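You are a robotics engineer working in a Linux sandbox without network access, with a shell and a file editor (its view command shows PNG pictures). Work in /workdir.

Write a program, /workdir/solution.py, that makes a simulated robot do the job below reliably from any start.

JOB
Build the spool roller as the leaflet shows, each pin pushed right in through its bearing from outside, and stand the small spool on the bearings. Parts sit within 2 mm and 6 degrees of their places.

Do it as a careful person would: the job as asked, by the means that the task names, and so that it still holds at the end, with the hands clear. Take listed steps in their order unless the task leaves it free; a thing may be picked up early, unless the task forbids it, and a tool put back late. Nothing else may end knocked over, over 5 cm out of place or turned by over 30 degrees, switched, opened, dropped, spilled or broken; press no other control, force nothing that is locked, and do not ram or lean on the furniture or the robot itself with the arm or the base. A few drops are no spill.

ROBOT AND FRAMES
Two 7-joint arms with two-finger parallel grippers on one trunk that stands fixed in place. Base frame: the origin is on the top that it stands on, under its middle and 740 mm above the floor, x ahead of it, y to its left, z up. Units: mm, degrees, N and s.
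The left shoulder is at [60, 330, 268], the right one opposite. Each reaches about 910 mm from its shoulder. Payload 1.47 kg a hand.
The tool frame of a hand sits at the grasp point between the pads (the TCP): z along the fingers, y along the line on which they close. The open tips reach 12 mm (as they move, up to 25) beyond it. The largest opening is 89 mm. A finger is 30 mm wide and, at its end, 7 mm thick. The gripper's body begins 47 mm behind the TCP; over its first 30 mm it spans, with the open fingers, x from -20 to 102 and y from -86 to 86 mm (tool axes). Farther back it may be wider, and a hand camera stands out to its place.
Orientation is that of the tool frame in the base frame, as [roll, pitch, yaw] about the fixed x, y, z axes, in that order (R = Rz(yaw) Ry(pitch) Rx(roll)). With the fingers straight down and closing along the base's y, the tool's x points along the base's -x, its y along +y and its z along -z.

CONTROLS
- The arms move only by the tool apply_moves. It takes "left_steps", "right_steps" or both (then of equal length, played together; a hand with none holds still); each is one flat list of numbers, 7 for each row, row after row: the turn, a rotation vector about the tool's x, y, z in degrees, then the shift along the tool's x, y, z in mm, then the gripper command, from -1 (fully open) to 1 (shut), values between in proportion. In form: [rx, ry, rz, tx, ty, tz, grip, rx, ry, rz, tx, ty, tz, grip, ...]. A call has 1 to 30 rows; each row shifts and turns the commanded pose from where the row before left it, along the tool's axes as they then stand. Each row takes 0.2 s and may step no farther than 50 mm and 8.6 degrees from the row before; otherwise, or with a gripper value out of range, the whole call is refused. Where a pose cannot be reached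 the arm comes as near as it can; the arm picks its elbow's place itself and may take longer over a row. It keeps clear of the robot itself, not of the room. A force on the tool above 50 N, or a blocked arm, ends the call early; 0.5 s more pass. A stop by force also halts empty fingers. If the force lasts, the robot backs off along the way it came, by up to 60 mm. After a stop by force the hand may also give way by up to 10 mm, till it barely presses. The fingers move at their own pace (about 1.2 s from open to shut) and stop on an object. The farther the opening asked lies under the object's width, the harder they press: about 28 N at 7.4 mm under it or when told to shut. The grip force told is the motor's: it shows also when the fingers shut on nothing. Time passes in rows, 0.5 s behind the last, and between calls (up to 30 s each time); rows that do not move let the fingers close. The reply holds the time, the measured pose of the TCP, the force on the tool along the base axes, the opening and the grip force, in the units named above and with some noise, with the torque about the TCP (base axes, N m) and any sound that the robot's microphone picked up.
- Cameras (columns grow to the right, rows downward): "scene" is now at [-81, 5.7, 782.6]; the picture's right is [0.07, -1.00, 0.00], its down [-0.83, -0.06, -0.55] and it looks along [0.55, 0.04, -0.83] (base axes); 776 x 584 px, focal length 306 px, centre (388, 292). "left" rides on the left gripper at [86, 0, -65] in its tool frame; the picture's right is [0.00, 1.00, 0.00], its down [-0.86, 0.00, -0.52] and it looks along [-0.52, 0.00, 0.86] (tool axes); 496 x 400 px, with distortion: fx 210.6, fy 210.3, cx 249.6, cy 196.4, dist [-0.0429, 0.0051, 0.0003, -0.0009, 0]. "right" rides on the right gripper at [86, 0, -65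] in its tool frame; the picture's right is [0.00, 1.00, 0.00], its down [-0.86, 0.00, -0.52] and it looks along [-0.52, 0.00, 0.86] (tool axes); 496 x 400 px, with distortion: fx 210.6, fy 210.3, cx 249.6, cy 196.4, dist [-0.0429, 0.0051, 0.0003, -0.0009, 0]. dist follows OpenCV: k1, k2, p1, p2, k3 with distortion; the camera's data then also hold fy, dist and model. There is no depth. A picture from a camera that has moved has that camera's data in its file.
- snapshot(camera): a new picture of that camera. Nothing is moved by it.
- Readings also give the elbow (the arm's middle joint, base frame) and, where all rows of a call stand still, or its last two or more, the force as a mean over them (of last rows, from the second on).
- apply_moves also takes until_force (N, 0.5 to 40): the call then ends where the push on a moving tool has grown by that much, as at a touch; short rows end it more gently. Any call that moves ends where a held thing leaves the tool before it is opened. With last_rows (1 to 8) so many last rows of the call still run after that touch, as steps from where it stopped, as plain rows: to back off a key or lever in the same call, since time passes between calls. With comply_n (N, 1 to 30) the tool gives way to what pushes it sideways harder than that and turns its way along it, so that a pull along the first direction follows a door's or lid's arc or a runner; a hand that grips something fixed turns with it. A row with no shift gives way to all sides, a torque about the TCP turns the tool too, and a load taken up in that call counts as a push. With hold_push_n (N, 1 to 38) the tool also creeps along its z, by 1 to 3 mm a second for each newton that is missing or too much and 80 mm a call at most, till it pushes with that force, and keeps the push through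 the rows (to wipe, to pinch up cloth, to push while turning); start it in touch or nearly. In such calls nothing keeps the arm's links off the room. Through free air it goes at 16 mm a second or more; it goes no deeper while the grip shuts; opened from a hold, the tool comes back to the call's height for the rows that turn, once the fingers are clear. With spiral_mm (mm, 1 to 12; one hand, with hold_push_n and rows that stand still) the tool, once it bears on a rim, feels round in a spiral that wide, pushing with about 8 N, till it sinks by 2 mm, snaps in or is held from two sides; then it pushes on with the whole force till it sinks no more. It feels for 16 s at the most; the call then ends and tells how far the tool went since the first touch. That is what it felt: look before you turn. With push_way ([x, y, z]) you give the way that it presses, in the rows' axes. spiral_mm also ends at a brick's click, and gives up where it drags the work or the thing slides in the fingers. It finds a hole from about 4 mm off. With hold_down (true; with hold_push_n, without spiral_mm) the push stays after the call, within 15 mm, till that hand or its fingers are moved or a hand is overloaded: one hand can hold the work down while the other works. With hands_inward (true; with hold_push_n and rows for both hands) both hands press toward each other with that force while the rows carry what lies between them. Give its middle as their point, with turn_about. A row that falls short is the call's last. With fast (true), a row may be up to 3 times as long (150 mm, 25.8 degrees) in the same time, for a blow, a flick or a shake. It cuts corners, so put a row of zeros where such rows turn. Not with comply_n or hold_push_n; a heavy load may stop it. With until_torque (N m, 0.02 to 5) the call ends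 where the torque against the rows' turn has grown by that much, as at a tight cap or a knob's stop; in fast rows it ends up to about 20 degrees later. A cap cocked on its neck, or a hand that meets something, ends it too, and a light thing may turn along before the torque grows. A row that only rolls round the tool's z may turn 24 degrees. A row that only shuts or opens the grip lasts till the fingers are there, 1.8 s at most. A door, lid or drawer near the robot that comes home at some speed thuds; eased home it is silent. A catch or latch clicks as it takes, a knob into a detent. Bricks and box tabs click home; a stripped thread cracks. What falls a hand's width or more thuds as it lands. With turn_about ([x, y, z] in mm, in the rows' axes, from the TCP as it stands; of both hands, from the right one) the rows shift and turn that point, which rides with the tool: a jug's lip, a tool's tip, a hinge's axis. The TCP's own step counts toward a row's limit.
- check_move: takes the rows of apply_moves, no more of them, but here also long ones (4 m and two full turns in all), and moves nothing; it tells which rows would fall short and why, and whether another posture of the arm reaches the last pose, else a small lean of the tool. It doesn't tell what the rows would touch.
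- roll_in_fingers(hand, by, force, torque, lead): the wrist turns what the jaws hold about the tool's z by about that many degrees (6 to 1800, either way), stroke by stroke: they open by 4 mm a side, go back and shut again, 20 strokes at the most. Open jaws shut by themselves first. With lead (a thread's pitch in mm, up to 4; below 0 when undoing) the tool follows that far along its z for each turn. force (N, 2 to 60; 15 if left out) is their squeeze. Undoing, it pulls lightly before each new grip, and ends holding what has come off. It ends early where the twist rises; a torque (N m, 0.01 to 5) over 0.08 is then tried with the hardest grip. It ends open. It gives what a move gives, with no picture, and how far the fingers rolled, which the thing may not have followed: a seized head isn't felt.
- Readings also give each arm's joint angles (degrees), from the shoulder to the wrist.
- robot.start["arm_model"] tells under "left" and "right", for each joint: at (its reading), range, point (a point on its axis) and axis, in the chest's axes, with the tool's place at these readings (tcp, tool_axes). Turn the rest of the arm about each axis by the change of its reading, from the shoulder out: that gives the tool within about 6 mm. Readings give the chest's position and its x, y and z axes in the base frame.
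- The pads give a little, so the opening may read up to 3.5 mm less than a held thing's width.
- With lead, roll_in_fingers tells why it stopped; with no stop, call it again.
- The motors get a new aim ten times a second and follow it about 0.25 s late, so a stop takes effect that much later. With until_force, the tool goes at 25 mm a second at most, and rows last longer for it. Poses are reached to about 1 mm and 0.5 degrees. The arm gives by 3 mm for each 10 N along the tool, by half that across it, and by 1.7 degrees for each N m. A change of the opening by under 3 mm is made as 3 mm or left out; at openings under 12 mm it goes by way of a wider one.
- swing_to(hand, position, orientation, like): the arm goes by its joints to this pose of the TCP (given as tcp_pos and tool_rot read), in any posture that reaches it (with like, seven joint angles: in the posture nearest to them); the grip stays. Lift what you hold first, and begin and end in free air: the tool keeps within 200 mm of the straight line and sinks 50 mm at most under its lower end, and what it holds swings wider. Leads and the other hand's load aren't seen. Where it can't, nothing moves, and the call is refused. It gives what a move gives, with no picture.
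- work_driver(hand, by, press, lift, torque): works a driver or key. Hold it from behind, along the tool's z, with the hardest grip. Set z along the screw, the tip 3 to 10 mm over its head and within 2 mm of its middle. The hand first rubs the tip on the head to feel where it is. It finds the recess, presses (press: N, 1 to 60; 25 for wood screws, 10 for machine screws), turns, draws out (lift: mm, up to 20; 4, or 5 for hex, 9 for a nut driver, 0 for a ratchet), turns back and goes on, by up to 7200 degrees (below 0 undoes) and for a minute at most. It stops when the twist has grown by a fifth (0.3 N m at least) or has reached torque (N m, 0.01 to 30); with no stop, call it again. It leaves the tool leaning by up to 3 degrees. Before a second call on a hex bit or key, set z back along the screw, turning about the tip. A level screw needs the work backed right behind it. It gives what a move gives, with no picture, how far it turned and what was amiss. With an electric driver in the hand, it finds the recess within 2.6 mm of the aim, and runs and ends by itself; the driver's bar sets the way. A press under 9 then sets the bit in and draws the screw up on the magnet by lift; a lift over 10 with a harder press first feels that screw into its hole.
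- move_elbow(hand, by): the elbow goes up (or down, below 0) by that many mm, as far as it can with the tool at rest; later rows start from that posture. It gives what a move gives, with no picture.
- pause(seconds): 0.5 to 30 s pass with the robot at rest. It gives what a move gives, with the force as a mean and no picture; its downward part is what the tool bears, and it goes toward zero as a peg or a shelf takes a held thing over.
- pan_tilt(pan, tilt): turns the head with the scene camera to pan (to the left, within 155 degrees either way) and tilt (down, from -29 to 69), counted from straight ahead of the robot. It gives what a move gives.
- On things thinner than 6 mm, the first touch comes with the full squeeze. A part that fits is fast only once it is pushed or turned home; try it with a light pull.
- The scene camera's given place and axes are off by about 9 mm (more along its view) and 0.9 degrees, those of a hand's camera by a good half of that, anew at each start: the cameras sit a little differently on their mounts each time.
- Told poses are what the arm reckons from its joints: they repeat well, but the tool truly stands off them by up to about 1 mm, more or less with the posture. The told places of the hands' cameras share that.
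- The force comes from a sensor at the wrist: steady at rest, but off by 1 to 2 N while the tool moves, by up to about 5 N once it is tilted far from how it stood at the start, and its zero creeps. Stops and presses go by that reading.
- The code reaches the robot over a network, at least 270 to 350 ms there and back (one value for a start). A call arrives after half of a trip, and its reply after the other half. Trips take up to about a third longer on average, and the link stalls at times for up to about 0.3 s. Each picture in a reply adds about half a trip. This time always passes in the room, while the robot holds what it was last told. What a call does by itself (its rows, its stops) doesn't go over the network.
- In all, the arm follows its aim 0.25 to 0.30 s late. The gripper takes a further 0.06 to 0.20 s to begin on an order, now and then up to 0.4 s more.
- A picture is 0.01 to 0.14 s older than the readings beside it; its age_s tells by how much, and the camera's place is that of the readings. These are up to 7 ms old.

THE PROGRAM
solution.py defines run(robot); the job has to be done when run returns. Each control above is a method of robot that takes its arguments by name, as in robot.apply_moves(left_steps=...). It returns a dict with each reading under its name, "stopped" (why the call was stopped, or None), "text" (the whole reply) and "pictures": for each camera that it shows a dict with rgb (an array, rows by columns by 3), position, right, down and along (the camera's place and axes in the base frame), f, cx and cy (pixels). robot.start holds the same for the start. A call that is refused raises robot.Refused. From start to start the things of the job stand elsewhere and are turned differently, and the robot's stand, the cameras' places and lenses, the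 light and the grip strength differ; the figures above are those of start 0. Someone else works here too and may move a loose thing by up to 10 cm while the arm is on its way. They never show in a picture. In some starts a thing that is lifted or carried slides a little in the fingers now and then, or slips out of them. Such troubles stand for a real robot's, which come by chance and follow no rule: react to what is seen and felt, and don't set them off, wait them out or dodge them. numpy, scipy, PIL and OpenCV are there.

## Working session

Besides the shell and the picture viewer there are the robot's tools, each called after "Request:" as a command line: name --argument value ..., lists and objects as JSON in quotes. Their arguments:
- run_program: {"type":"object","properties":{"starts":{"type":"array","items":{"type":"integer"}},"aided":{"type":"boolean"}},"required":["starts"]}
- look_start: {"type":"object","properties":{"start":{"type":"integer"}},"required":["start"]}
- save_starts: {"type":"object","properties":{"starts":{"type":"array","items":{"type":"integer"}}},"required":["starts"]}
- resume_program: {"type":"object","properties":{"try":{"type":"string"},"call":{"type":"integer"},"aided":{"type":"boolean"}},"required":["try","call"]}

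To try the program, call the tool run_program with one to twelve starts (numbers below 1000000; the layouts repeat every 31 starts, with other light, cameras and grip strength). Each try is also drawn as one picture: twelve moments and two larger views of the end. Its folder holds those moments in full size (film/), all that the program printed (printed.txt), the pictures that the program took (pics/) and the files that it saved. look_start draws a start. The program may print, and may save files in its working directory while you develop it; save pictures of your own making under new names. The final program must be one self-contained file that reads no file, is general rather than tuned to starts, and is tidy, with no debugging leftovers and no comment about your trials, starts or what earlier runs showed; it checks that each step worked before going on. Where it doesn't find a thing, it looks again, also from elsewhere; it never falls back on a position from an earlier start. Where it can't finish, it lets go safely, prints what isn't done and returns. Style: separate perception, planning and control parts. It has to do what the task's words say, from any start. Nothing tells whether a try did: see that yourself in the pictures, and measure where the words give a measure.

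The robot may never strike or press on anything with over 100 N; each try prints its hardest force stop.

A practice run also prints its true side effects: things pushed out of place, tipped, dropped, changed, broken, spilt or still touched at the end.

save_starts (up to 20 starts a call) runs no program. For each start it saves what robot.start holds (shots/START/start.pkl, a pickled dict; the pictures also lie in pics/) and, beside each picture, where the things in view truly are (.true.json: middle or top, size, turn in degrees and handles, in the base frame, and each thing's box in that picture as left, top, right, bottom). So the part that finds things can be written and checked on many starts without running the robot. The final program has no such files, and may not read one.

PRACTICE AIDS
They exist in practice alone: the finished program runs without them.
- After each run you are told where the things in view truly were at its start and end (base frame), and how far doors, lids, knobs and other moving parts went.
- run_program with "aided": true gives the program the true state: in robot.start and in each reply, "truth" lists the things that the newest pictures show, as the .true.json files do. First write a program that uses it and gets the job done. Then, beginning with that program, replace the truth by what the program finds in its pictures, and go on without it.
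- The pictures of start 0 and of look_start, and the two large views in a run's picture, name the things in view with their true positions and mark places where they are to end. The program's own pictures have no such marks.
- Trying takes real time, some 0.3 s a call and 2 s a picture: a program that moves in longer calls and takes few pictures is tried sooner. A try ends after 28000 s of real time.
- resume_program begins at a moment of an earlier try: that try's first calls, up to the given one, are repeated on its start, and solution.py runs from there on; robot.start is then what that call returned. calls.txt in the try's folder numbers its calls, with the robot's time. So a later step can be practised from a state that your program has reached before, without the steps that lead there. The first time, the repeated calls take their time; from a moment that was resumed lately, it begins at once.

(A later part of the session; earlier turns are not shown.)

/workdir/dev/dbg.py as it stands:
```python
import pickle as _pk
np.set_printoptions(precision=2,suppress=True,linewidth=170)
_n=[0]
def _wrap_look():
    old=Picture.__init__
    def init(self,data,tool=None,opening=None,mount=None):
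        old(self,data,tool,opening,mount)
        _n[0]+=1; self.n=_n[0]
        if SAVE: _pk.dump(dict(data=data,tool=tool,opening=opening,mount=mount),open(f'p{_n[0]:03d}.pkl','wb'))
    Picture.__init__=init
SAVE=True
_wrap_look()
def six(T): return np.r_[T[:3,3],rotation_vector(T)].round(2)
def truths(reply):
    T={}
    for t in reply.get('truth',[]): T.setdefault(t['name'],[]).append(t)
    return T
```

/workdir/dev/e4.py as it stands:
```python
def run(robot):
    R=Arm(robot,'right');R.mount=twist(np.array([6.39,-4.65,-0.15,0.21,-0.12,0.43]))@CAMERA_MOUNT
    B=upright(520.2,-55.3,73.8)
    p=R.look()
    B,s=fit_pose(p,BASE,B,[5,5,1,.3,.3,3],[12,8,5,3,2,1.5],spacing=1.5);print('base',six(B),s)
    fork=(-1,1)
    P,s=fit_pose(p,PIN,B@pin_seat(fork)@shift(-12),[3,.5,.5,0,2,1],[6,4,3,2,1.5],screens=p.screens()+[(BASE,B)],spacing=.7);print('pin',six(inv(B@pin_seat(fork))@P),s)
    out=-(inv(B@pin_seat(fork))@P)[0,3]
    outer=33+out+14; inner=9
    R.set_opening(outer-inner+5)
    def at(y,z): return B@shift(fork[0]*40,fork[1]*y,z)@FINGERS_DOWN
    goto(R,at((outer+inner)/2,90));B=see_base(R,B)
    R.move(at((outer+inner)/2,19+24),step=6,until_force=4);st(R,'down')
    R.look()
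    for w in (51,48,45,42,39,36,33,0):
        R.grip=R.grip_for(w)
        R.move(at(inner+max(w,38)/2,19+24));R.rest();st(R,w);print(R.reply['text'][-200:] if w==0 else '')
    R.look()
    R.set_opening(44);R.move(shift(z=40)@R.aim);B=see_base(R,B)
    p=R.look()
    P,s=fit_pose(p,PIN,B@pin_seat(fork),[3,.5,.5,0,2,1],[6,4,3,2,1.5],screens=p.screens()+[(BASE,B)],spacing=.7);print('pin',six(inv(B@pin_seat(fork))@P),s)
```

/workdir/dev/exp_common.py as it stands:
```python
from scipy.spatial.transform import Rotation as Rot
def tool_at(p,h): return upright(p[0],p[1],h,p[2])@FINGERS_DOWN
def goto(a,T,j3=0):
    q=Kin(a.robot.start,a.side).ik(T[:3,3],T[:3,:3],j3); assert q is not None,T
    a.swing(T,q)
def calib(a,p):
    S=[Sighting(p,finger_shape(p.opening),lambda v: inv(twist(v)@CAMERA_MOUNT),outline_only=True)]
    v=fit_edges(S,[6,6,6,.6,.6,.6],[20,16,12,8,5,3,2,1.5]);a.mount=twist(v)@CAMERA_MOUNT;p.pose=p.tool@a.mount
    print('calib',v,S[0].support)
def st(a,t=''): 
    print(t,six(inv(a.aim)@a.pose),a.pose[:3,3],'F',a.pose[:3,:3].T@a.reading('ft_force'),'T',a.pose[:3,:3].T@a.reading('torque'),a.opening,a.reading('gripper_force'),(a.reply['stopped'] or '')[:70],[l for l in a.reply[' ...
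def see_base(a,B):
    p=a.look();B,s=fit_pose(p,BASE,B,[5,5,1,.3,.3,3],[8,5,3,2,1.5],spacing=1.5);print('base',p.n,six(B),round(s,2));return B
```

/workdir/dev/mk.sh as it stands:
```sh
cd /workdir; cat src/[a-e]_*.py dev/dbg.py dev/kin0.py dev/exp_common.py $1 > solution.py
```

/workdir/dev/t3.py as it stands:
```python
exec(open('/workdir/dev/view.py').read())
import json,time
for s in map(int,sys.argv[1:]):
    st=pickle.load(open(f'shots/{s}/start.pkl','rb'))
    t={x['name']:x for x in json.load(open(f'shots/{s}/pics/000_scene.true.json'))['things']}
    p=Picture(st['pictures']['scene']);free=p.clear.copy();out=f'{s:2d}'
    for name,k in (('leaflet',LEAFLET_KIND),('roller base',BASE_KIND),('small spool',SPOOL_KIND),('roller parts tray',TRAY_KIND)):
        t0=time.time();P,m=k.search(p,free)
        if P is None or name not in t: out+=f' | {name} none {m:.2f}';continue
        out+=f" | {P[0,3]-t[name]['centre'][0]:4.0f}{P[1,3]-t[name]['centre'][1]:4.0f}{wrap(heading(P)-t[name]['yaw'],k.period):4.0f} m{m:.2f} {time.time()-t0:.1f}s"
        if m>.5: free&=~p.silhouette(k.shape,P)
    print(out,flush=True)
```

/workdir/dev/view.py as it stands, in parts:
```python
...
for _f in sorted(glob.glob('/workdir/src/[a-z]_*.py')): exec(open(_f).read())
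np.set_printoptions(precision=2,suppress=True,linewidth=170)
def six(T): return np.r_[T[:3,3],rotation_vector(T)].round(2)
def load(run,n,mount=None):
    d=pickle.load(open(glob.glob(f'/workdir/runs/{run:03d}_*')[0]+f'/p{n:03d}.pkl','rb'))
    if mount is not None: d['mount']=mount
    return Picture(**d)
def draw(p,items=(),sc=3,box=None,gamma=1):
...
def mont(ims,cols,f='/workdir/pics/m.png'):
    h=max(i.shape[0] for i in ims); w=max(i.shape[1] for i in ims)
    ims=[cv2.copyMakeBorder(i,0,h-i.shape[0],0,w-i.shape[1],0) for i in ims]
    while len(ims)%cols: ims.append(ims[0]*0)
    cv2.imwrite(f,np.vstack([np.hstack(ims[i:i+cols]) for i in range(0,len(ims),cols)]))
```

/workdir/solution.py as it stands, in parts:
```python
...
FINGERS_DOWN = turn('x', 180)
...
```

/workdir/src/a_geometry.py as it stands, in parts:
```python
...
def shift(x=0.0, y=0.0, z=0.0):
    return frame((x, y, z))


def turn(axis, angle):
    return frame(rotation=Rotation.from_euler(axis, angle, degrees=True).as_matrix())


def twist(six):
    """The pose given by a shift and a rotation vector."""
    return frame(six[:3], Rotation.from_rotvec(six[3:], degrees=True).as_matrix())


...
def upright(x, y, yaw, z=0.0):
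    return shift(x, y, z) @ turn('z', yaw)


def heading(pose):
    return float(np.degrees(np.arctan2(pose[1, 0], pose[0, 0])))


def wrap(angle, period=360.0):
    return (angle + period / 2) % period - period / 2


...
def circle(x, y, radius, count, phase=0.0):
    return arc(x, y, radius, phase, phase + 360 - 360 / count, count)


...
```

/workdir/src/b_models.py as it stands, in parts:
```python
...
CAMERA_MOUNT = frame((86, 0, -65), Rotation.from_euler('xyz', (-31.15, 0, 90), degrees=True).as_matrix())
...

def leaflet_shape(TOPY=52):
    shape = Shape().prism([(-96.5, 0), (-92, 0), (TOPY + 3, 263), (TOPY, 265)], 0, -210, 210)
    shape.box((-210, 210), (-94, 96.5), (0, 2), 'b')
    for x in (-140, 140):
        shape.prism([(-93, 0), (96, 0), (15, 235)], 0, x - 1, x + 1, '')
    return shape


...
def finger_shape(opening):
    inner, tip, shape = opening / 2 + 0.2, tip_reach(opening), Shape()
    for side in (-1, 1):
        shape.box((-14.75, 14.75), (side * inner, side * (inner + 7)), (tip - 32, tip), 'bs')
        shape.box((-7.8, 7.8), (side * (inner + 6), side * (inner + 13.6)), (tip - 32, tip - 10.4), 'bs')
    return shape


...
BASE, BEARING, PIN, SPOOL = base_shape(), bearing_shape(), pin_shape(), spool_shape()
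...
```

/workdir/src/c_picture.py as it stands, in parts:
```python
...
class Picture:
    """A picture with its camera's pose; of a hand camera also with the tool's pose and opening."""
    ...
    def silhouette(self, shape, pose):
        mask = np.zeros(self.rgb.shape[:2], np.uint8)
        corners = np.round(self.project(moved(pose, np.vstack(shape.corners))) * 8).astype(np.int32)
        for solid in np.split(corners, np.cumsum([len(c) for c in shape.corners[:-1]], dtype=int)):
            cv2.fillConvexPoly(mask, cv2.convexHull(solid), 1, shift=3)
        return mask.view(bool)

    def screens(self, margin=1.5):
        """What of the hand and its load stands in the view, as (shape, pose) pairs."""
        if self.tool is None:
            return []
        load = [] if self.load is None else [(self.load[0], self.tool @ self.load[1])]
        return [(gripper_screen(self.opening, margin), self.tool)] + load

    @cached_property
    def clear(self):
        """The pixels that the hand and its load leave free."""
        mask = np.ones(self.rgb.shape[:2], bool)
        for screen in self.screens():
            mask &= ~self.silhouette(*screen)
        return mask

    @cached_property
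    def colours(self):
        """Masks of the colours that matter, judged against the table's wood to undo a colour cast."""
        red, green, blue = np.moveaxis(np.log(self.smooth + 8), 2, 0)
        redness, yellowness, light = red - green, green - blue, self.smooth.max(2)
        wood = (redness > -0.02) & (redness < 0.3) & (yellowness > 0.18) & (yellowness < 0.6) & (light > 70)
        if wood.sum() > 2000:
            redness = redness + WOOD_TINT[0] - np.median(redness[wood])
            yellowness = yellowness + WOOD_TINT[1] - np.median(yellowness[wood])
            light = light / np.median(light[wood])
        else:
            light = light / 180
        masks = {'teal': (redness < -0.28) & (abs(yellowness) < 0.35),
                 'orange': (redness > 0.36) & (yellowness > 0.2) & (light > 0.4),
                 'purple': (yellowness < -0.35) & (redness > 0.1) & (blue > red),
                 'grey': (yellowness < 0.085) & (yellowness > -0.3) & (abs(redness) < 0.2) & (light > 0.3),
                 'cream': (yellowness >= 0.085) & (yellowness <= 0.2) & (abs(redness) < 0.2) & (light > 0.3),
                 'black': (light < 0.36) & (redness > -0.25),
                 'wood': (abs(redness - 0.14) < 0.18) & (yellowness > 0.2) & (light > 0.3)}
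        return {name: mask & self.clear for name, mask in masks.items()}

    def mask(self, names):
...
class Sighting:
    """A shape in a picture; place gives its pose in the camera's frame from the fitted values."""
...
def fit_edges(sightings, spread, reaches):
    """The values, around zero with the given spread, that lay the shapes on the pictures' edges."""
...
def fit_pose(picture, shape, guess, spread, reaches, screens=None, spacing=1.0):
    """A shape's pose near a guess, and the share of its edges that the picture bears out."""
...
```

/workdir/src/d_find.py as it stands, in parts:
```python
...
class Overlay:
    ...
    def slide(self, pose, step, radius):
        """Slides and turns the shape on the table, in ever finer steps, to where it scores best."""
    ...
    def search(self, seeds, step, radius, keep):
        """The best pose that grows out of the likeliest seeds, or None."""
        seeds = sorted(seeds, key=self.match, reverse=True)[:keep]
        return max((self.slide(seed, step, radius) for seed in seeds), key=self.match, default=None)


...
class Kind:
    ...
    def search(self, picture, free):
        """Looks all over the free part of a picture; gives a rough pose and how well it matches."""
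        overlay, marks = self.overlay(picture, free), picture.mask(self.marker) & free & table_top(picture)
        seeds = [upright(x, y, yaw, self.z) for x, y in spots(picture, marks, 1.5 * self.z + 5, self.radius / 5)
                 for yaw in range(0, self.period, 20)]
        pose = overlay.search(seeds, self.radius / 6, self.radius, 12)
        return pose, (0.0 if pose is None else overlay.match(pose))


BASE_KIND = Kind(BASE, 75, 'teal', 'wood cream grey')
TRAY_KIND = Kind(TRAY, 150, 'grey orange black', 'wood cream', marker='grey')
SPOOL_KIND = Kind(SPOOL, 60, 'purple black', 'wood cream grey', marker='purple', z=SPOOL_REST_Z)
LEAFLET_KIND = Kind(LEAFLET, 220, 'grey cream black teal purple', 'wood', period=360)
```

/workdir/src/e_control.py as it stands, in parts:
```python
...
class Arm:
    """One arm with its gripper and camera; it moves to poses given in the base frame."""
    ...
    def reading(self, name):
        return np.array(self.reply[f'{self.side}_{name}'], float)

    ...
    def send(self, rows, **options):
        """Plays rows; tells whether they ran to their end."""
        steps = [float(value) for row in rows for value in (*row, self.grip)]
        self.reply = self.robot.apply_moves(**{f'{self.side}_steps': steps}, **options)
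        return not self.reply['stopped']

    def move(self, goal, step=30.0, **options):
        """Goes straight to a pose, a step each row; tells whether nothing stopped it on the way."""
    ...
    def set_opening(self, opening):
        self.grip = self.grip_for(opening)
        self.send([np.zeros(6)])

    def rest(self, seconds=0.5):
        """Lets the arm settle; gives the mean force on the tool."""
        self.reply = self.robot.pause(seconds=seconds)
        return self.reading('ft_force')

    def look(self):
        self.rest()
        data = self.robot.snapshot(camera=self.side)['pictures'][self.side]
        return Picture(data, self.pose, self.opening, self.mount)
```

```bash
cd /workdir && sed -i 's/def leaflet_shape(TOPY=52):/def leaflet_shape():/; s/(TOPY + 3, 263), (TOPY, 265)/(55, 263), (52, 265)/' src/b_models.py && python3 - <<'E'
s=open('src/d_find.py').read()
s=s.replace('''        return pose, (0.0 if pose is None else overlay.match(pose))

''','''        return pose, (0.0 if pose is None else overlay.match(pose))

    def measure(self, picture, rough, screens=()):
        """The exact pose near a rough one, or None where the picture doesn't bear it out."""
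        overlay = self.overlay(picture, picture.free_of(screens))
        rough = overlay.slide(upright(*rough[:2, 3], heading(rough), self.z), self.radius / 8, self.radius)
        pose, support = fit_pose(picture, self.shape, rough, (5, 5, 1, 0.3, 0.3, 3), (6, 4, 3, 2, 1.5),
                                 picture.screens() + list(screens), self.radius / 50)
        LOG(self, support, overlay.match(pose), pose)
        return pose if support > 0.55 and overlay.match(pose) > 0.5 else None

    def locate(self, picture, near, screens=()):
        """The exact pose, looked for near the last one and then all over the picture; or None."""
        pose = None if near is None else self.measure(picture, near, screens)
        if pose is None:
            rough, match = self.search(picture, picture.free_of(screens))
            pose = self.measure(picture, rough, screens) if match > 0.5 else None
        if pose is not None and near is not None and abs(wrap(heading(pose) - heading(near))) > self.period / 2:
            pose = pose @ turn('z', 180)
        return pose

''')
s+='''

def camera_mount(picture):
    """Where a hand's camera truly sits, told by its view of the fingers; None if they don't show well."""
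    fingers = Sighting(picture, finger_shape(picture.opening), lambda v: inv(twist(v) @ CAMERA_MOUNT),
                       outline_only=True)
    values = fit_edges([fingers], (6, 6, 6, 0.6, 0.6, 0.6), (20, 16, 12, 8, 5, 3, 2, 1.5))
    LOG('mount', fingers.support, values)
    return twist(values) @ CAMERA_MOUNT if fingers.support > 0.75 else None
'''
open('src/d_find.py','w').write(s)
s=open('src/c_picture.py').read()
old=s[s.index("    @cached_property\n    def clear"):s.index("    @cached_property\n    def colours")]
s=s.replace(old,'''    def free_of(self, screens=()):
        """The pixels that neither the hand nor these (shape, pose) pairs cover."""
        mask = np.ones(self.rgb.shape[:2], bool)
        for screen in self.screens() + list(screens):
            mask &= ~self.silhouette(*screen)
        return mask

''')
s=s.replace("        return {name: mask & self.clear for name, mask in masks.items()}\n","").replace("        masks = {'teal'","        return {'teal'").replace("\n                 '","\n                '")
open('src/c_picture.py','w').write(s)
s=open('dev/view.py').read()
s=s.replace("np.set_printoptions","def LOG(*a): LAST[:]=a\nLAST=[]\nnp.set_printoptions",1)
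open('dev/view.py','w').write(s)
E
sed -i 's/p.clear.copy()/p.free_of()/' dev/t3.py
cat > /tmp/v.py <<'E'
exec(open('/workdir/dev/view.py').read())
import time
rng=np.random.default_rng(0)
M=twist(np.array([6.39,-4.65,-0.15,0.21,-0.12,0.43]))@CAMERA_MOUNT
for run,n in [(8,k) for k in (1,2,4,5,6,8,9,10,12,14,16,18)]+[(10,k) for k in (2,3,4,6,7,8)]+[(11,k) for k in (1,2,3,4,5)]:
    p=load(run,n,M);out=f'{run} {n} z{p.tool[2,3]:.0f} '
    for k in range(3):
        G=upright(515+rng.normal()*15,-57+rng.normal()*15,70+rng.normal()*8);t0=time.time()
        P=BASE_KIND.locate(p,G)
        out+=f'| {six(P)[[0,1,2,5]] if P is not None else None} s{LAST[1]:.2f} m{LAST[2]:.2f} {time.time()-t0:.1f}'
    print(out)
for run,n in [(8,k) for k in (3,7,11,15)]+[(10,1),(10,5)]:
    p=load(run,n,M);out=f'{run} {n} '
    for k in range(3):
        G=upright(446+rng.normal()*15,-317+rng.normal()*15,92+rng.normal()*5);t0=time.time()
        P=TRAY_KIND.locate(p,G)
        out+=f'| {six(P)[[0,1,2,5]] if P is not None else None} s{LAST[1]:.2f} m{LAST[2]:.2f} {time.time()-t0:.1f}'
    print(out)
E
python3 /tmp/v.py
```

```text
8 1 z110 | [512.74 -57.82   0.13  69.27] s0.79 m0.99 0.1| [512.74 -57.83   0.13  69.27] s0.79 m0.99 0.1| [512.74 -57.82   0.13  69.27] s0.79 m0.99 0.1
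8 2 z110 | [512.73 -57.84   0.09  69.26] s0.80 m0.99 0.1| [512.73 -57.84   0.1   69.27] s0.80 m0.99 0.1| [512.73 -57.84   0.09  69.27] s0.80 m0.99 0.1
8 4 z77 | [513.   -58.34   0.31  69.3 ] s0.83 m0.99 0.1| [513.   -58.34   0.31  69.3 ] s0.83 m0.99 0.1| [513.   -58.34   0.31  69.29] s0.83 m0.99 0.1
8 5 z60 | [513.01 -58.59   0.13  69.27] s0.83 m0.99 0.1| [513.02 -58.59   0.13  69.27] s0.83 m0.99 0.1| [513.01 -58.59   0.13  69.27] s0.83 m0.99 0.1
8 6 z101 | [512.98 -58.23  -0.02  69.19] s0.78 m0.98 0.1| [512.98 -58.23  -0.02  69.19] s0.79 m0.98 0.1| [512.98 -58.23  -0.02  69.19] s0.79 m0.98 0.1
8 8 z77 | [513.16 -58.43   0.38  69.2 ] s0.88 m0.98 0.1| [513.16 -58.43   0.38  69.2 ] s0.88 m0.98 0.6| [513.16 -58.43   0.38  69.21] s0.87 m0.98 0.1
8 9 z60 | [512.93 -58.33   0.62  69.19] s0.87 m0.98 0.1| [512.93 -58.33   0.62  69.19] s0.87 m0.98 0.1| [512.92 -58.32   0.63  69.19] s0.87 m0.98 0.7
8 10 z101 | [513.03 -58.28   0.16  69.2 ] s0.85 m0.98 0.1| [513.03 -58.28   0.16  69.2 ] s0.85 m0.98 0.1| [513.03 -58.28   0.16  69.2 ] s0.85 m0.98 0.1
8 12 z77 | [513.08 -58.32   0.02  69.36] s0.75 m0.96 0.1| [513.09 -58.3    0.04  69.36] s0.75 m0.96 0.1| [513.08 -58.31   0.02  69.35] s0.75 m0.96 0.1
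8 14 z100 | [512.98 -58.32   0.14  69.29] s0.76 m0.95 0.1| [512.99 -58.32   0.15  69.3 ] s0.75 m0.95 0.1| [512.99 -58.32   0.16  69.31] s0.76 m0.95 0.5
8 16 z77 | [512.88 -58.43   0.    69.05] s0.81 m0.91 0.5| [512.88 -58.43   0.    69.05] s0.81 m0.91 0.5| [512.88 -58.43   0.02  69.05] s0.81 m0.91 0.1
8 18 z101 | [513.17 -58.72  -0.02  69.12] s0.78 m0.94 0.1| [513.16 -58.72  -0.01  69.1 ] s0.78 m0.94 0.1| [513.19 -58.75  -0.07  69.14] s0.78 m0.94 0.1
10 2 z45 | [512.96 -57.57   0.23  69.24] s0.71 m0.92 0.1| [512.95 -57.57   0.22  69.24] s0.71 m0.92 0.1| [512.95 -57.56   0.22  69.24] s0.71 m0.92 0.1
10 3 z45 | [525.91 -60.79   0.18  73.85] s0.79 m0.91 0.1| [525.91 -60.79   0.17  73.85] s0.79 m0.91 0.1| [525.91 -60.79   0.18  73.85] s0.80 m0.91 0.1
10 4 z85 | [525.76 -60.78   0.05  73.87] s0.80 m0.93 0.1| [525.76 -60.79   0.05  73.87] s0.80 m0.93 0.1| [525.76 -60.79   0.06  73.87] s0.79 m0.93 0.1
10 6 z49 | None s0.51 m0.85 0.5| None s0.51 m0.85 0.5| None s0.51 m0.85 0.5
10 7 z49 | [515.36 -55.77   0.56  69.14] s0.78 m0.88 0.5| [515.36 -55.78   0.57  69.15] s0.77 m0.88 0.1| [515.36 -55.78   0.57  69.14] s0.77 m0.88 0.0
10 8 z84 | [515.13 -55.86   0.37  69.17] s0.79 m0.89 0.1| [515.13 -55.86   0.36  69.18] s0.79 m0.89 0.1| [515.13 -55.86   0.38  69.18] s0.79 m0.89 0.1
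11 1 z85 | [525.86 -60.78   0.1   73.87] s0.80 m0.93 0.1| [525.86 -60.78   0.1   73.87] s0.80 m0.93 0.1| [525.86 -60.78   0.1   73.87] s0.79 m0.93 0.1
11 2 z90 | [526.18 -61.37   0.48  73.75] s0.85 m0.94 0.1| [526.17 -61.37   0.49  73.75] s0.85 m0.94 0.1| [526.17 -61.37   0.48  73.75] s0.85 m0.94 0.1
11 3 z56 | [526.1  -61.28   0.5   73.75] s0.85 m0.93 0.1| [526.1  -61.28   0.5   73.75] s0.85 m0.93 0.1| [526.1  -61.28   0.5   73.75] s0.85 m0.93 0.1
11 4 z58 | [525.85 -60.5    0.45  73.59] s0.84 m0.93 0.1| [525.86 -60.5    0.45  73.6 ] s0.84 m0.93 0.1| [525.86 -60.5    0.45  73.6 ] s0.84 m0.93 0.1
11 5 z83 | [527.59 -60.73   0.47  73.91] s0.82 m0.93 0.1| [527.6  -60.73   0.47  73.91] s0.82 m0.93 0.1| [527.59 -60.73   0.47  73.9 ] s0.82 m0.93 0.1
8 3 | [ 445.9  -318.38   -1.26   92.08] s0.72 m0.99 0.1| [ 445.89 -318.37   -1.28   92.08] s0.72 m0.99 0.1| [ 445.89 -318.38   -1.27   92.08] s0.71 m0.99 0.1
8 7 | [ 446.01 -319.26   -0.88   92.12] s0.64 m0.96 0.1| [ 446.   -319.26   -0.88   92.12] s0.64 m0.96 0.1| [ 446.   -319.2    -0.87   92.13] s0.64 m0.96 0.1
8 11 | None s0.48 m0.96 0.8| None s0.48 m0.96 0.8| None s0.48 m0.96 0.8
8 15 | [ 445.93 -316.81    0.23   91.99] s0.73 m0.95 0.1| [ 445.93 -316.81    0.23   91.99] s0.73 m0.95 0.1| [ 447.73 -318.37   -0.19   92.86] s0.56 m0.96 0.0
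10 1 | [ 445.57 -316.76   -0.39   92.02] s0.84 m0.95 0.1| [ 445.57 -316.76   -0.39   92.02] s0.84 m0.95 0.1| [ 445.57 -316.75   -0.38   92.02] s0.83 m0.95 0.0
10 5 | [ 445.54 -316.13   -0.2    92.16] s0.72 m0.98 0.1| [ 445.68 -316.2    -0.05   92.16] s0.74 m0.98 0.6| [ 445.66 -316.19   -0.07   92.16] s0.73 m0.98 0.1
```

```bash
cd /workdir && python3 - <<'E'
s=open('src/d_find.py').read()
s=s.replace('''        pose, support = fit_pose(picture, self.shape, rough, (5, 5, 1, 0.3, 0.3, 3), (6, 4, 3, 2, 1.5),
                                 picture.screens() + list(screens), self.radius / 50)
''','''        fits = [fit_pose(picture, self.shape, rough @ shift(x, y), (5, 5, 1, 0.3, 0.3, 3), (5, 3, 2, 2, 1.5),
                         picture.screens() + list(screens), self.radius / 50)
                for x, y in [(0, 0)] + circle(0, 0, 3.5, 6)]
        pose, support = max(fits, key=lambda fit: fit[1])
''')
open('src/d_find.py','w').write(s)
s=open('dev/dbg.py').read()
s=s.replace("def init(self,data,tool=None,opening=None,mount=None):\n        old(self,data,tool,opening,mount)","def init(self,data,tool=None,opening=None,mount=None,load=None):\n        old(self,data,tool,opening,mount,load)")
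s=s.replace("dict(data=data,tool=tool,opening=opening,mount=mount)","dict(data=data,tool=tool,opening=opening,mount=mount,load=None if load is None else ([k for k in ('PIN','SPOOL','BEARING') if globals()[k] is load[0]][0],load[1]))")
s+='''
def LOG(*a):
    def f(x):
        if isinstance(x,np.ndarray): return str(six(x) if x.shape==(4,4) else x.round(2))
        if isinstance(x,(float,np.floating)): return f'{x:.2f}'
        if isinstance(x,Kind): return [k for k,v in globals().items() if v is x and k.endswith('KIND')][0]
        return str(x)
    print(f'   [p{_n[0]}]',*map(f,a))
'''
open('dev/dbg.py','w').write(s)
s=open('dev/view.py').read()
s=s.replace("    return Picture(**d)","    if d.get('load'): d['load']=(globals()[d['load'][0]],d['load'][1])\n    return Picture(**d)")
open('dev/view.py','w').write(s)
s=open('dev/exp_common.py').read()
s=s[:s.index("def see_base")]+"def see_base(a,B): return BASE_KIND.locate(a.look(),B)\n"
open('dev/exp_common.py','w').write(s)
s=open('dev/e4.py').read()
s=s.replace("    B,s=fit_pose(p,BASE,B,[5,5,1,.3,.3,3],[12,8,5,3,2,1.5],spacing=1.5);print('base',six(B),s)","    B=BASE_KIND.locate(p,B)")
s=s.replace("outer-inner+5","outer-inner+8").replace("19+24","47.5").replace("(51,48,45,42,39,36,33,0)","(53,50,47,44,41,38,35,0)")
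open('dev/e4.py','w').write(s)
E
python3 /tmp/v.py | tail -15 | cut -c1-170; sh dev/mk.sh dev/e4.py
```

```text
10 4 z85 | [525.76 -60.78   0.05  73.87] s0.80 m0.93 0.3| [525.76 -60.79   0.06  73.87] s0.80 m0.93 0.3| [525.76 -60.78   0.06  73.87] s0.80 m0.93 0.3
10 6 z49 | [525.54 -60.58   0.36  73.86] s0.78 m0.87 0.9| [525.54 -60.58   0.36  73.86] s0.78 m0.87 0.9| [525.54 -60.58   0.36  73.86] s0.78 m0.87 0.8
10 7 z49 | [515.34 -55.77   0.56  69.14] s0.77 m0.88 0.8| [515.36 -55.79   0.58  69.15] s0.77 m0.88 0.2| [515.36 -55.78   0.57  69.15] s0.77 m0.88 0.2
10 8 z84 | [515.13 -55.86   0.37  69.18] s0.79 m0.89 0.3| [515.13 -55.86   0.36  69.18] s0.79 m0.89 0.3| [515.13 -55.86   0.37  69.18] s0.79 m0.89 0.3
11 1 z85 | [525.86 -60.78   0.11  73.87] s0.80 m0.93 0.3| [525.86 -60.78   0.1   73.87] s0.80 m0.93 0.3| [525.86 -60.77   0.1   73.87] s0.80 m0.93 0.3
11 2 z90 | [526.18 -61.37   0.48  73.75] s0.85 m0.94 0.3| [526.17 -61.37   0.48  73.75] s0.85 m0.94 0.3| [526.18 -61.37   0.48  73.75] s0.85 m0.94 0.3
11 3 z56 | [526.1  -61.28   0.51  73.75] s0.84 m0.93 0.3| [526.1  -61.28   0.51  73.75] s0.84 m0.93 0.3| [526.1  -61.28   0.5   73.75] s0.85 m0.93 0.3
11 4 z58 | [525.85 -60.5    0.45  73.6 ] s0.84 m0.93 0.4| [525.85 -60.5    0.45  73.6 ] s0.84 m0.93 0.3| [525.86 -60.5    0.45  73.59] s0.84 m0.93 0.4
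11 5 z83 | [527.59 -60.73   0.47  73.91] s0.82 m0.93 0.3| [527.6  -60.73   0.47  73.91] s0.83 m0.93 0.3| [527.6  -60.73   0.47  73.91] s0.83 m0.93 0.3
8 3 | [ 449.62 -319.46   -2.21   91.98] s0.75 m0.85 0.2| [ 446.22 -312.48    0.14   92.08] s0.76 m0.95 0.2| [ 446.3  -317.03    0.04   92.06] s0.80 m0.99 0.2
8 7 | [ 449.66 -321.16   -1.96   92.04] s0.72 m0.81 0.2| [ 446.   -319.25   -0.87   92.12] s0.64 m0.96 0.2| [ 449.66 -321.17   -1.95   92.03] s0.72 m0.82 0.2
8 11 | None s0.49 m0.91 1.1| None s0.49 m0.91 1.1| None s0.49 m0.91 1.0
8 15 | [ 446.12 -320.23    0.29   92.01] s0.74 m0.92 0.2| [ 446.11 -320.23    0.29   92.01] s0.74 m0.92 0.2| [ 446.11 -320.23    0.29   92.01] s0.74 m0.92 0.2
10 1 | [ 445.57 -316.76   -0.39   92.02] s0.84 m0.95 0.2| [ 445.57 -316.76   -0.4    92.02] s0.83 m0.95 0.2| [ 445.57 -316.75   -0.39   92.02] s0.84 m0.95 0.1
10 5 | [ 445.69 -316.21   -0.03   92.16] s0.74 m0.98 0.2| [ 445.74 -316.25    0.05   92.15] s0.74 m0.98 0.8| [ 445.76 -316.25    0.07   92.15] s0.74 m0.98 0.2
```

Request:
resume_program --try "010_start21" --call 138 --aided true

```text
start 21: the program crashed; ended at 249 s after 33 calls; force stops 0; side effects: sr base is still touched; sr pin0 is still touched; picture: runs/013_start21/film.png
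truly, at the start (base frame, mm): roller base middle [513.0, -58.0, 22.0], turned 69.0 degrees; skate bearing middle [399.0, -402.0, 21.0], turned 92.0 degrees; axle pin middle [494.0, -399.0, 11.0], turned 92.0 degrees; skate bearing middle [397.0, -346.0, 21.0], turned 92.0 degrees; axle pin middle [492.0, -343.0, 11.0], turned 92.0 degrees; skate bearing middle [395.0, -290.0, 21.0], turned 92.0 degrees; axle pin middle [480.0, -287.0, 11.0], turned 92.0 degrees; skate bearing middle [393.0, -234.0, 21.0], turned 92.0 degrees; axle pin middle [478.0, -231.0, 11.0], turned 92.0 degrees; small spool middle [462.0, 244.0, 76.0], turned 111.0 degrees; leaflet middle [194.0, -47.0, 133.0], turned 96.0 degrees; roller parts tray middle [446.0, -317.0, 9.0], turned 92.0 degrees; small spool tray middle [462.0, 244.0, 8.0], turned 111.0 degrees
truly, at the end (base frame, mm): roller base middle [528.0, -67.0, 45.0], turned 74.0 degrees; skate bearing middle [538.0, -108.0, 61.0], turned 74.0 degrees; axle pin middle [484.0, -91.0, 63.0], turned 73.0 degrees; skate bearing middle [499.0, -96.0, 62.0], turned 74.0 degrees; axle pin middle [492.0, -343.0, 11.0], turned 92.0 degrees; skate bearing middle [559.0, -35.0, 35.0], turned 74.0 degrees; axle pin middle [480.0, -287.0, 11.0], turned 92.0 degrees; skate bearing middle [518.0, -23.0, 35.0], turned 74.0 degrees; axle pin middle [478.0, -231.0, 11.0], turned 92.0 degrees; small spool middle [462.0, 244.0, 76.0], turned 111.0 degrees; roller parts tray middle [446.0, -317.0, 9.0], turned 92.0 degrees; leaflet middle [194.0, -47.0, 133.0], turned 96.0 degrees; small spool tray middle [462.0, 244.0, 8.0], turned 111.0 degrees
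   [p1] BASE_KIND 0.82 0.93 [525.87 -60.77   0.08   0.17   0.02  73.87]
pin [-12.03   0.63  -0.05   0.     0.92  -1.18] 0.7909836065573771
   [p2] BASE_KIND 0.80 0.93 [526.22 -61.61   0.33   0.09  -0.01  73.77]
down [-0.43  0.43 -0.57  0.04  0.04 -0.03] [482.7 -91.1  48.4] F [-1.   -0.96 -2.1 ] T [-0.09  0.02  0.05] 57.6 0.0  []
53 [-0.94  0.18  0.43  0.04  0.04 -0.03] [480.9 -91.1  47.4] F [-0.22 -0.04 -0.  ] T [0.   0.04 0.01] 52.9 0.2  []

50 [-0.93  0.14  0.23  0.04 -0.06 -0.03] [482.3 -91.5  47.6] F [-0.59 -0.97  0.2 ] T [ 0.02  0.   -0.  ] 50.0 0.6  []

47 [-0.61 -0.62  0.13  0.14 -0.06 -0.13] [483.1 -91.4  47.7] F [-0.52 -1.1  -0.4 ] T [ 0.04 -0.   -0.02] 50.0 7.5  []

44 [-0.79  0.12  0.02 -0.16  0.04 -0.23] [485.2 -92.2  47.8] F [-0.3  0.4  0.1] T [ 0.08 -0.   -0.01] 48.8 13.2  []

41 [-0.92 -0.41 -0.28  0.14  0.04 -0.33] [486.1 -92.6  48.1] F [-1.4  -1.27 -0.8 ] T [ 0.09  0.04 -0.02] 47.3 23.8  []

38 [-0.7  -0.41 -0.38  0.14  0.04 -0.03] [487.6 -92.8  48.2] F [-0.54 -2.97 -2.59] T [ 0.11 -0.04 -0.03] 46.1 24.2  []

35 [-0.68  0.   -0.38  0.14  0.04 -0.03] [488.  -92.9  48.2] F [-0.18 -2.45 -2.79] T [ 0.08 -0.07 -0.04] 46.1 23.7  []

0 [-0.49 -0.05 -0.38  0.04  0.04 -0.03] [488.  -92.7  48.2] F [ 0.15 -2.02 -2.4 ] T [ 0.07 -0.04 -0.08] 46.1 23.3  []
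19.9, 2.8, 124.0, -1.3, 36.2, -44.0]
right_elbow: [193.0, -262.0, 526.1]
chest position: [0.0, -0.2, 268.0]
chest axes: [[1.0, 0.0, 0.0], [0.0, 1.0, 0.0], [0.0, 0.0, 1.0]]
head pan, tilt: [-1.0, 53.2]
   [p5] BASE_KIND 0.33 0.49 [524.15 -75.06   1.64   0.32   0.29  71.86]
   [p5] BASE_KIND 0.30 0.48 [521.62 -76.54  -1.33  -0.02  -0.14  78.94]
Traceback (most recent call last):
  File "solution.py", line 755, in run
    P,s=fit_pose(p,PIN,B@pin_seat(fork),[3,.5,.5,0,2,1],[6,4,3,2,1.5],screens=p.screens()+[(BASE,B)],spacing=.7);print('pin',six(inv(B@pin_seat(fork))@P),s)
                       ~^~~~~~~~~~~~~~~
ValueError: matmul: Input operand 0 does not have enough dimensions (has 0, gufunc core with signature (n?,k),(k,m?)->(n?,m?) requires 1)
```

```bash
cd /workdir && cat > /tmp/v.py <<'E'
exec(open('/workdir/dev/view.py').read())
ims=[draw(load(13,3),sc=4,box=(140,150,360,330),gamma=.8),draw(load(13,4),sc=4,box=(140,150,360,330),gamma=.8),draw(load(11,5),sc=4,box=(140,130,360,310),gamma=.8)]
st=pickle.load(open(f'shots/9/start.pkl','rb'))
best=None
ims.append(cv2.resize(pickle.load(open(f'shots/11/start.pkl','rb'))['pictures']['left']['rgb'][...,::-1],None,fx=1.78,fy=1.78,interpolation=cv2.INTER_CUBIC))
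mont(ims,2)
E
python3 /tmp/v.py; ls pics
```

```text
m.png
m1.png
```

View /workdir/pics/m.png

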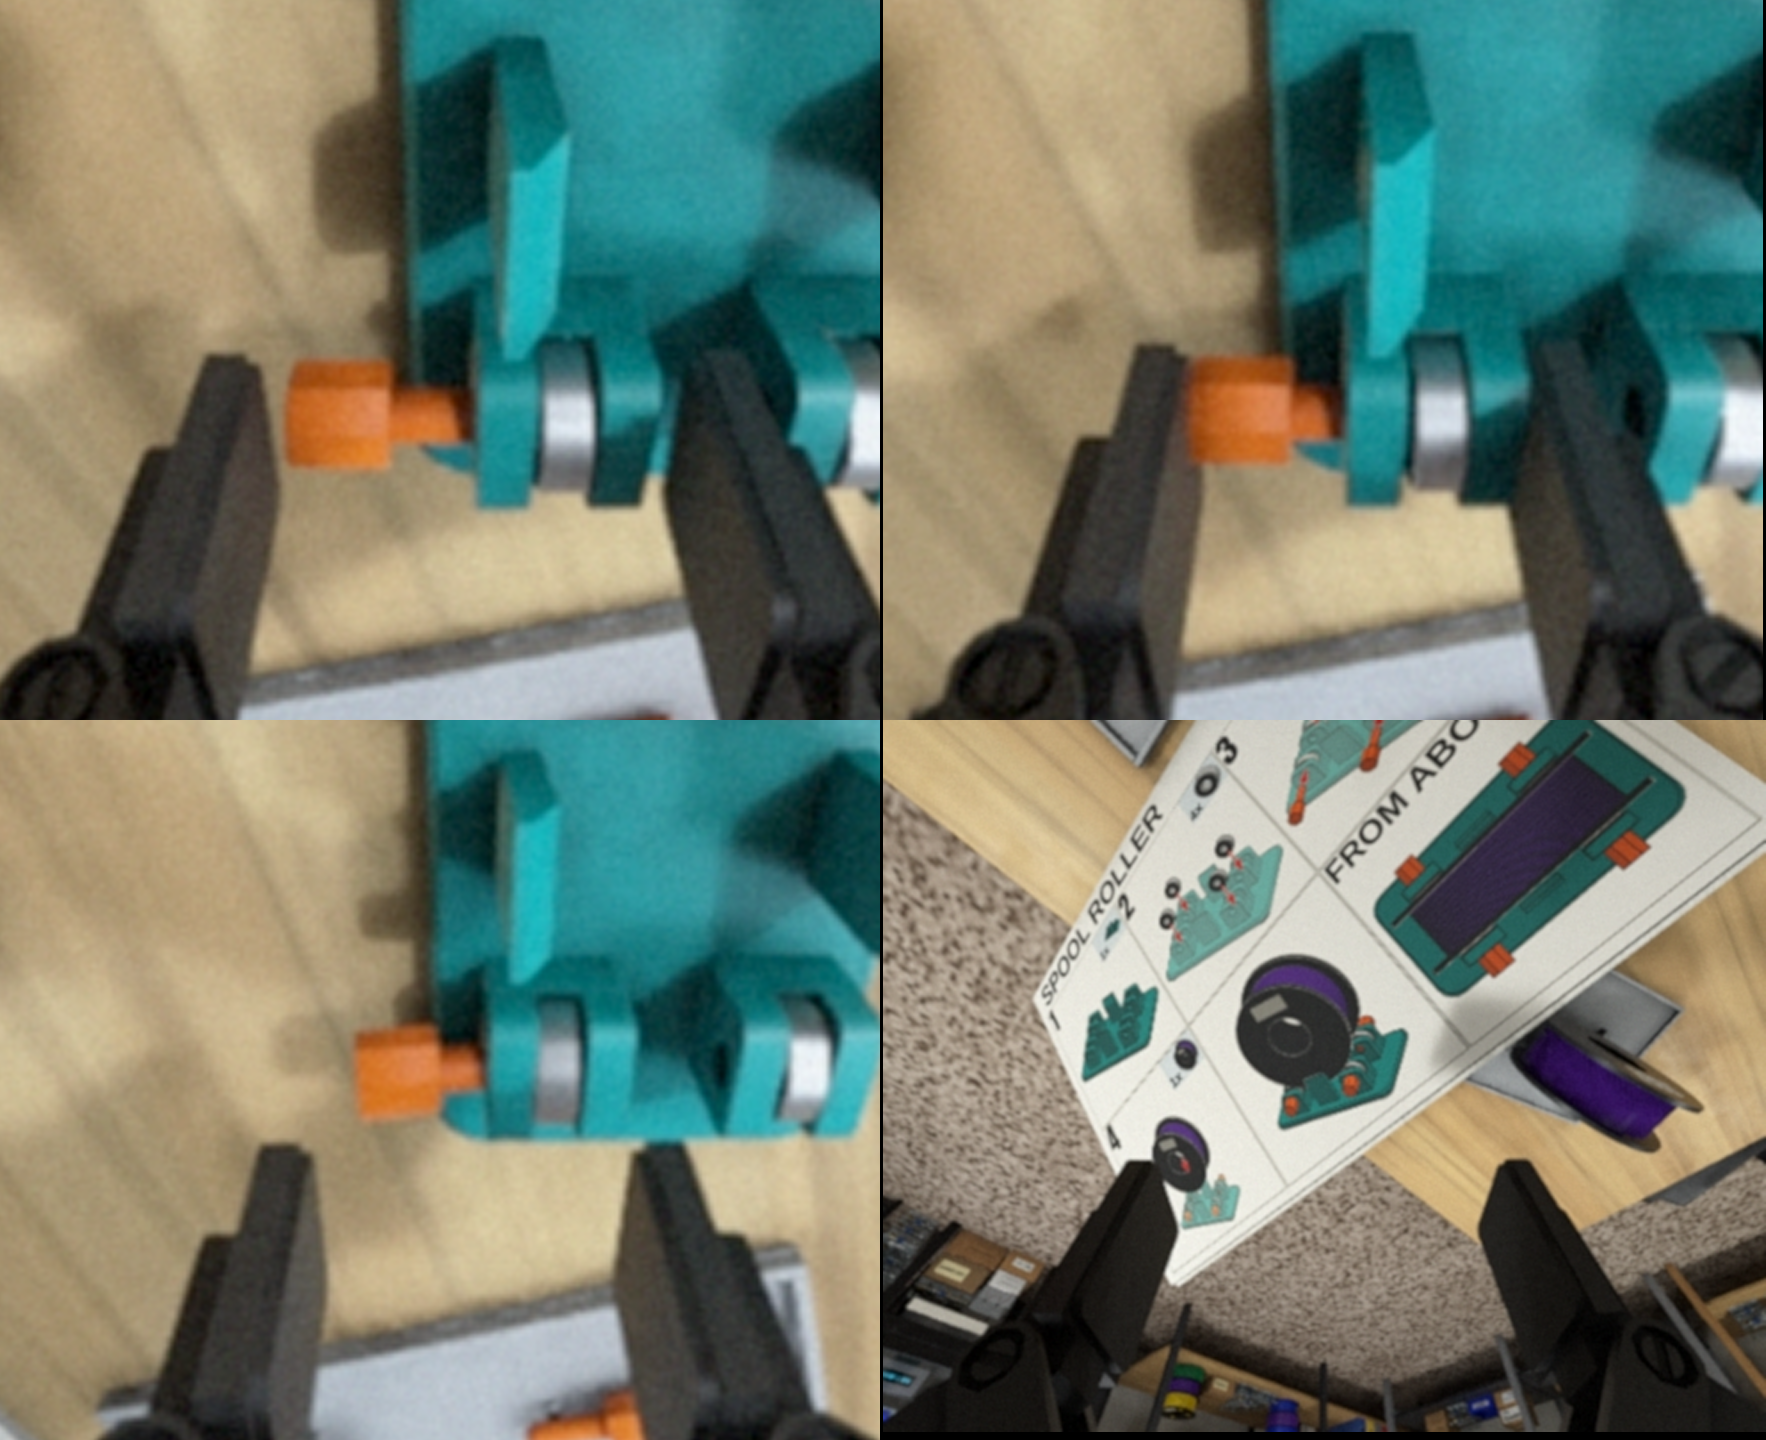

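```bash
cd /workdir && cat > dev/e5.py <<'E'
def run(robot):
    R=Arm(robot,'right');R.mount=twist(np.array([6.39,-4.65,-0.15,0.21,-0.12,0.43]))@CAMERA_MOUNT
    L=Arm(robot,'left')
    B=BASE_KIND.locate(R.look(),upright(526,-61,73.8))
    R.set_opening(0);L.set_opening(0)
    def at(sy,y,z):  # finger edge at y, camera outward, leaning outward
        return B@shift(-40,sy*y,z)@turn('z',sy*90)@turn('y',15)@FINGERS_DOWN@shift(15,0,-18)
    goto(R,at(1,66,90));goto(L,at(-1,40,90))
    L.move(at(-1,40,28),step=8,until_force=4);st(L,'Ldown')
    L.move(at(-1,33.5,28),step=3);st(L,'L')
    R.move(at(1,64,26),step=8,until_force=4);st(R,'Rdown')
    R.look()
    for y in (61,59,57,55,53,51,49,47,45,43,41,39,37):
        ok=R.move(at(1,y,26),step=2);f=R.rest();L.reply=R.reply
        r=(inv(B)@R.pose@shift(-15,0,18))[1,3];l=(inv(B)@L.pose@shift(-15,0,18))[1,3]
        print(y,'gap',round(r-l-80,1),'FR',B[:3,:3].T@f,'FL',B[:3,:3].T@L.reading('ft_force'),R.reply['text'].count('sound'),ok)
        if norm(f)>42: break
    R.look()
    R.move(at(1,64,26));R.move(at(1,64,70));R.look()
E
sh dev/mk.sh dev/e5.py
```

```text
(no output)
```

Request:
resume_program --try "010_start21" --call 138 --aided true

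```text
start 21: the program crashed; ended at 205 s after 5 calls; force stops 0; side effects: none; picture: runs/014_start21/film.png
truly, at the start (base frame, mm): roller base middle [513.0, -58.0, 22.0], turned 69.0 degrees; skate bearing middle [399.0, -402.0, 21.0], turned 92.0 degrees; axle pin middle [494.0, -399.0, 11.0], turned 92.0 degrees; skate bearing middle [397.0, -346.0, 21.0], turned 92.0 degrees; axle pin middle [492.0, -343.0, 11.0], turned 92.0 degrees; skate bearing middle [395.0, -290.0, 21.0], turned 92.0 degrees; axle pin middle [480.0, -287.0, 11.0], turned 92.0 degrees; skate bearing middle [393.0, -234.0, 21.0], turned 92.0 degrees; axle pin middle [478.0, -231.0, 11.0], turned 92.0 degrees; small spool middle [462.0, 244.0, 76.0], turned 111.0 degrees; leaflet middle [194.0, -47.0, 133.0], turned 96.0 degrees; roller parts tray middle [446.0, -317.0, 9.0], turned 92.0 degrees; small spool tray middle [462.0, 244.0, 8.0], turned 111.0 degrees
truly, at the end (base frame, mm): roller base middle [526.0, -62.0, 22.0], turned 74.0 degrees; skate bearing middle [534.0, -106.0, 25.0], turned 74.0 degrees; axle pin middle [476.0, -88.0, 26.0], turned 72.0 degrees; skate bearing middle [495.0, -94.0, 25.0], turned 73.0 degrees; axle pin middle [492.0, -343.0, 11.0], turned 92.0 degrees; skate bearing middle [557.0, -29.0, 25.0], turned 74.0 degrees; axle pin middle [480.0, -287.0, 11.0], turned 92.0 degrees; skate bearing middle [517.0, -17.0, 25.0], turned 74.0 degrees; axle pin middle [478.0, -231.0, 11.0], turned 92.0 degrees; small spool middle [462.0, 244.0, 76.0], turned 111.0 degrees; leaflet middle [194.0, -47.0, 133.0], turned 96.0 degrees; roller parts tray middle [446.0, -317.0, 9.0], turned 92.0 degrees; small spool tray middle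 [462.0, 244.0, 8.0], turned 111.0 degrees
   [p1] BASE_KIND 0.82 0.93 [525.87 -60.76   0.06   0.17   0.    73.88]
Traceback (most recent call last):
  File "solution.py", line 742, in run
    goto(R,at(1,66,90));goto(L,at(-1,40,90))
                        ~~~~^^^^^^^^^^^^^^^^
  File "solution.py", line 726, in goto
    q=Kin(a.robot.start,a.side).ik(T[:3,3],T[:3,:3],j3); assert q is not None,T
                                                                ^^^^^^^^^^^^^
AssertionError: [[   0.93   -0.28   -0.25  571.76]
 [  -0.27   -0.96    0.07 -115.85]
 [  -0.26   -0.     -0.97  103.36]
 [   0.      0.      0.      1.  ]]
```

```bash
cd /workdir && python3 - <<'E'
s=open('dev/e5.py').read()
s=s.replace("    def at(sy","    R.move(shift(z=30)@R.aim);R,L=L,R\n    def at(sy").replace("goto(R,at(1,66,90));goto(L,at(-1,40,90))","goto(L,at(-1,40,90));goto(R,at(1,66,90))")
open('dev/e5.py','w').write(s)
E
sh dev/mk.sh dev/e5.py
```

```text
(no output)
```

Request:
resume_program --try "010_start21" --call 138 --aided true

```text
start 21: the program ran to its end; ended at 256 s after 44 calls; force stops 0; side effects: none; picture: runs/015_start21/film.png
truly, at the start (base frame, mm): roller base middle [513.0, -58.0, 22.0], turned 69.0 degrees; skate bearing middle [399.0, -402.0, 21.0], turned 92.0 degrees; axle pin middle [494.0, -399.0, 11.0], turned 92.0 degrees; skate bearing middle [397.0, -346.0, 21.0], turned 92.0 degrees; axle pin middle [492.0, -343.0, 11.0], turned 92.0 degrees; skate bearing middle [395.0, -290.0, 21.0], turned 92.0 degrees; axle pin middle [480.0, -287.0, 11.0], turned 92.0 degrees; skate bearing middle [393.0, -234.0, 21.0], turned 92.0 degrees; axle pin middle [478.0, -231.0, 11.0], turned 92.0 degrees; small spool middle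 [462.0, 244.0, 76.0], turned 111.0 degrees; leaflet middle [194.0, -47.0, 133.0], turned 96.0 degrees; roller parts tray middle [446.0, -317.0, 9.0], turned 92.0 degrees; small spool tray middle [462.0, 244.0, 8.0], turned 111.0 degrees
truly, at the end (base frame, mm): roller base middle [526.0, -61.0, 22.0], turned 72.0 degrees; axle pin middle [476.0, -87.0, 25.0], turned 71.0 degrees; axle pin middle [492.0, -343.0, 11.0], turned 92.0 degrees; skate bearing middle [557.0, -30.0, 25.0], turned 72.0 degrees; axle pin middle [480.0, -287.0, 11.0], turned 92.0 degrees; skate bearing middle [518.0, -17.0, 25.0], turned 72.0 degrees; axle pin middle [478.0, -231.0, 11.0], turned 92.0 degrees; small spool middle [462.0, 244.0, 76.0], turned 111.0 degrees; leaflet middle [194.0, -47.0, 133.0], turned 96.0 degrees; roller parts tray middle [446.0, -317.0, 9.0], turned 92.0 degrees; small spool tray middle [462.0, 244.0, 8.0], turned 111.0 degrees
   [p1] BASE_KIND 0.82 0.93 [525.87 -60.76   0.06   0.17   0.    73.88]
Ldown [-0.17  0.5   0.63 -0.12 -0.07  0.29] [ 571.2 -116.1   40.8] F [-0.16  0.25 -0.06] T [ 0.04  0.04 -0.  ] 0.0 22.3  []
L [ 0.51  0.27  0.04 -0.02  0.03  0.29] [ 565.8 -114.3   41.2] F [ 1.22  0.04 -0.33] T [ 0.03 -0.01  0.02] 0.0 22.2  []
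Rdown [-0.26  0.44 -0.46 -0.09 -0.23  0.05] [435.2 -75.8  40.2] F [-0.01  0.51 -0.2 ] T [ 0.08 -0.   -0.  ] 0.0 22.6  []
61 gap 15.2 FR [-0.28  2.42  0.19] FL [-0.02 -1.36  0.  ] 0 True
59 gap 14.9 FR [-0.2   3.59  0.29] FL [ 0.37 -2.71 -0.19] 0 True
57 gap 15.0 FR [-0.3   5.01  0.29] FL [ 0.4  -4.26 -0.09] 0 True
55 gap 14.4 FR [-0.32  6.15  0.39] FL [ 0.33 -5.11 -0.09] 0 True
53 gap 14.1 FR [0.05 7.4  0.18] FL [ 0.2  -6.81  0.12] 0 True
51 gap 13.7 FR [-0.45  8.41  0.08] FL [ 0.53 -7.24  0.02] 0 True
49 gap 13.5 FR [-0.41  9.35  0.18] FL [ 0.27 -8.14 -0.08] 0 True
47 gap 12.8 FR [-0.45 10.91  0.38] FL [ 0.62 -9.71 -0.88] 0 True
45 gap 12.9 FR [-0.21 11.91  0.47] FL [  0.54 -10.88  -0.08] 0 True
43 gap 12.6 FR [-0.38 13.21  0.47] FL [  0.52 -12.24  -0.27] 0 True
41 gap 12.2 FR [-0.35 14.16  0.47] FL [  0.48 -13.19  -0.07] 0 True
39 gap 12.1 FR [-0.31 15.84  0.36] FL [  0.62 -14.39   0.73] 0 True
37 gap 11.9 FR [-0.11 16.94  0.26] FL [  0.65 -15.22   0.43] 0 True
```

```bash
cd /workdir && tail -12 runs/015_start21/calls.txt; cat > dev/e6.py <<'E'
def run(robot):
    R=Arm(robot,'left');L=Arm(robot,'right');R.grip=L.grip=1
    B=upright(526,-61,72)
    for n in (18,21,24,27,30,33,36,38,38):
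        R.send([np.zeros(6)]*10,hold_push_n=n,push_way=list(map(float,R.pose[:3,:3].T@B[:3,:3]@[0,-1,0])),hold_down=True)
        L.reply=R.reply;f=R.reading('ft_force')
        r=(inv(B)@R.pose@shift(-15,0,18));l=(inv(B)@L.pose@shift(-15,0,18))
        print(n,'gap',round(r[1,3]-l[1,3]-80,1),r[:3,3],l[:3,3],'FR',B[:3,:3].T@f,'FL',B[:3,:3].T@L.reading('ft_force'),R.reply['stopped'],R.reply['text'].split('\n')[0][:150])
    R.aim=R.pose
    R.move(shift(*B[:3,:3]@[0,25,0])@R.aim,step=5);R.move(shift(z=50)@R.aim)
E
sh dev/mk.sh dev/e6.py
```

```text
171 243.2 s apply_moves
172 244.5 s pause
173 245.6 s apply_moves
174 246.9 s pause
175 248.1 s apply_moves
176 249.4 s pause
177 250.7 s pause
178 251.0 s snapshot
179 252.3 s apply_moves
180 253.7 s apply_moves
181 255.1 s pause
182 255.4 s snapshot
```

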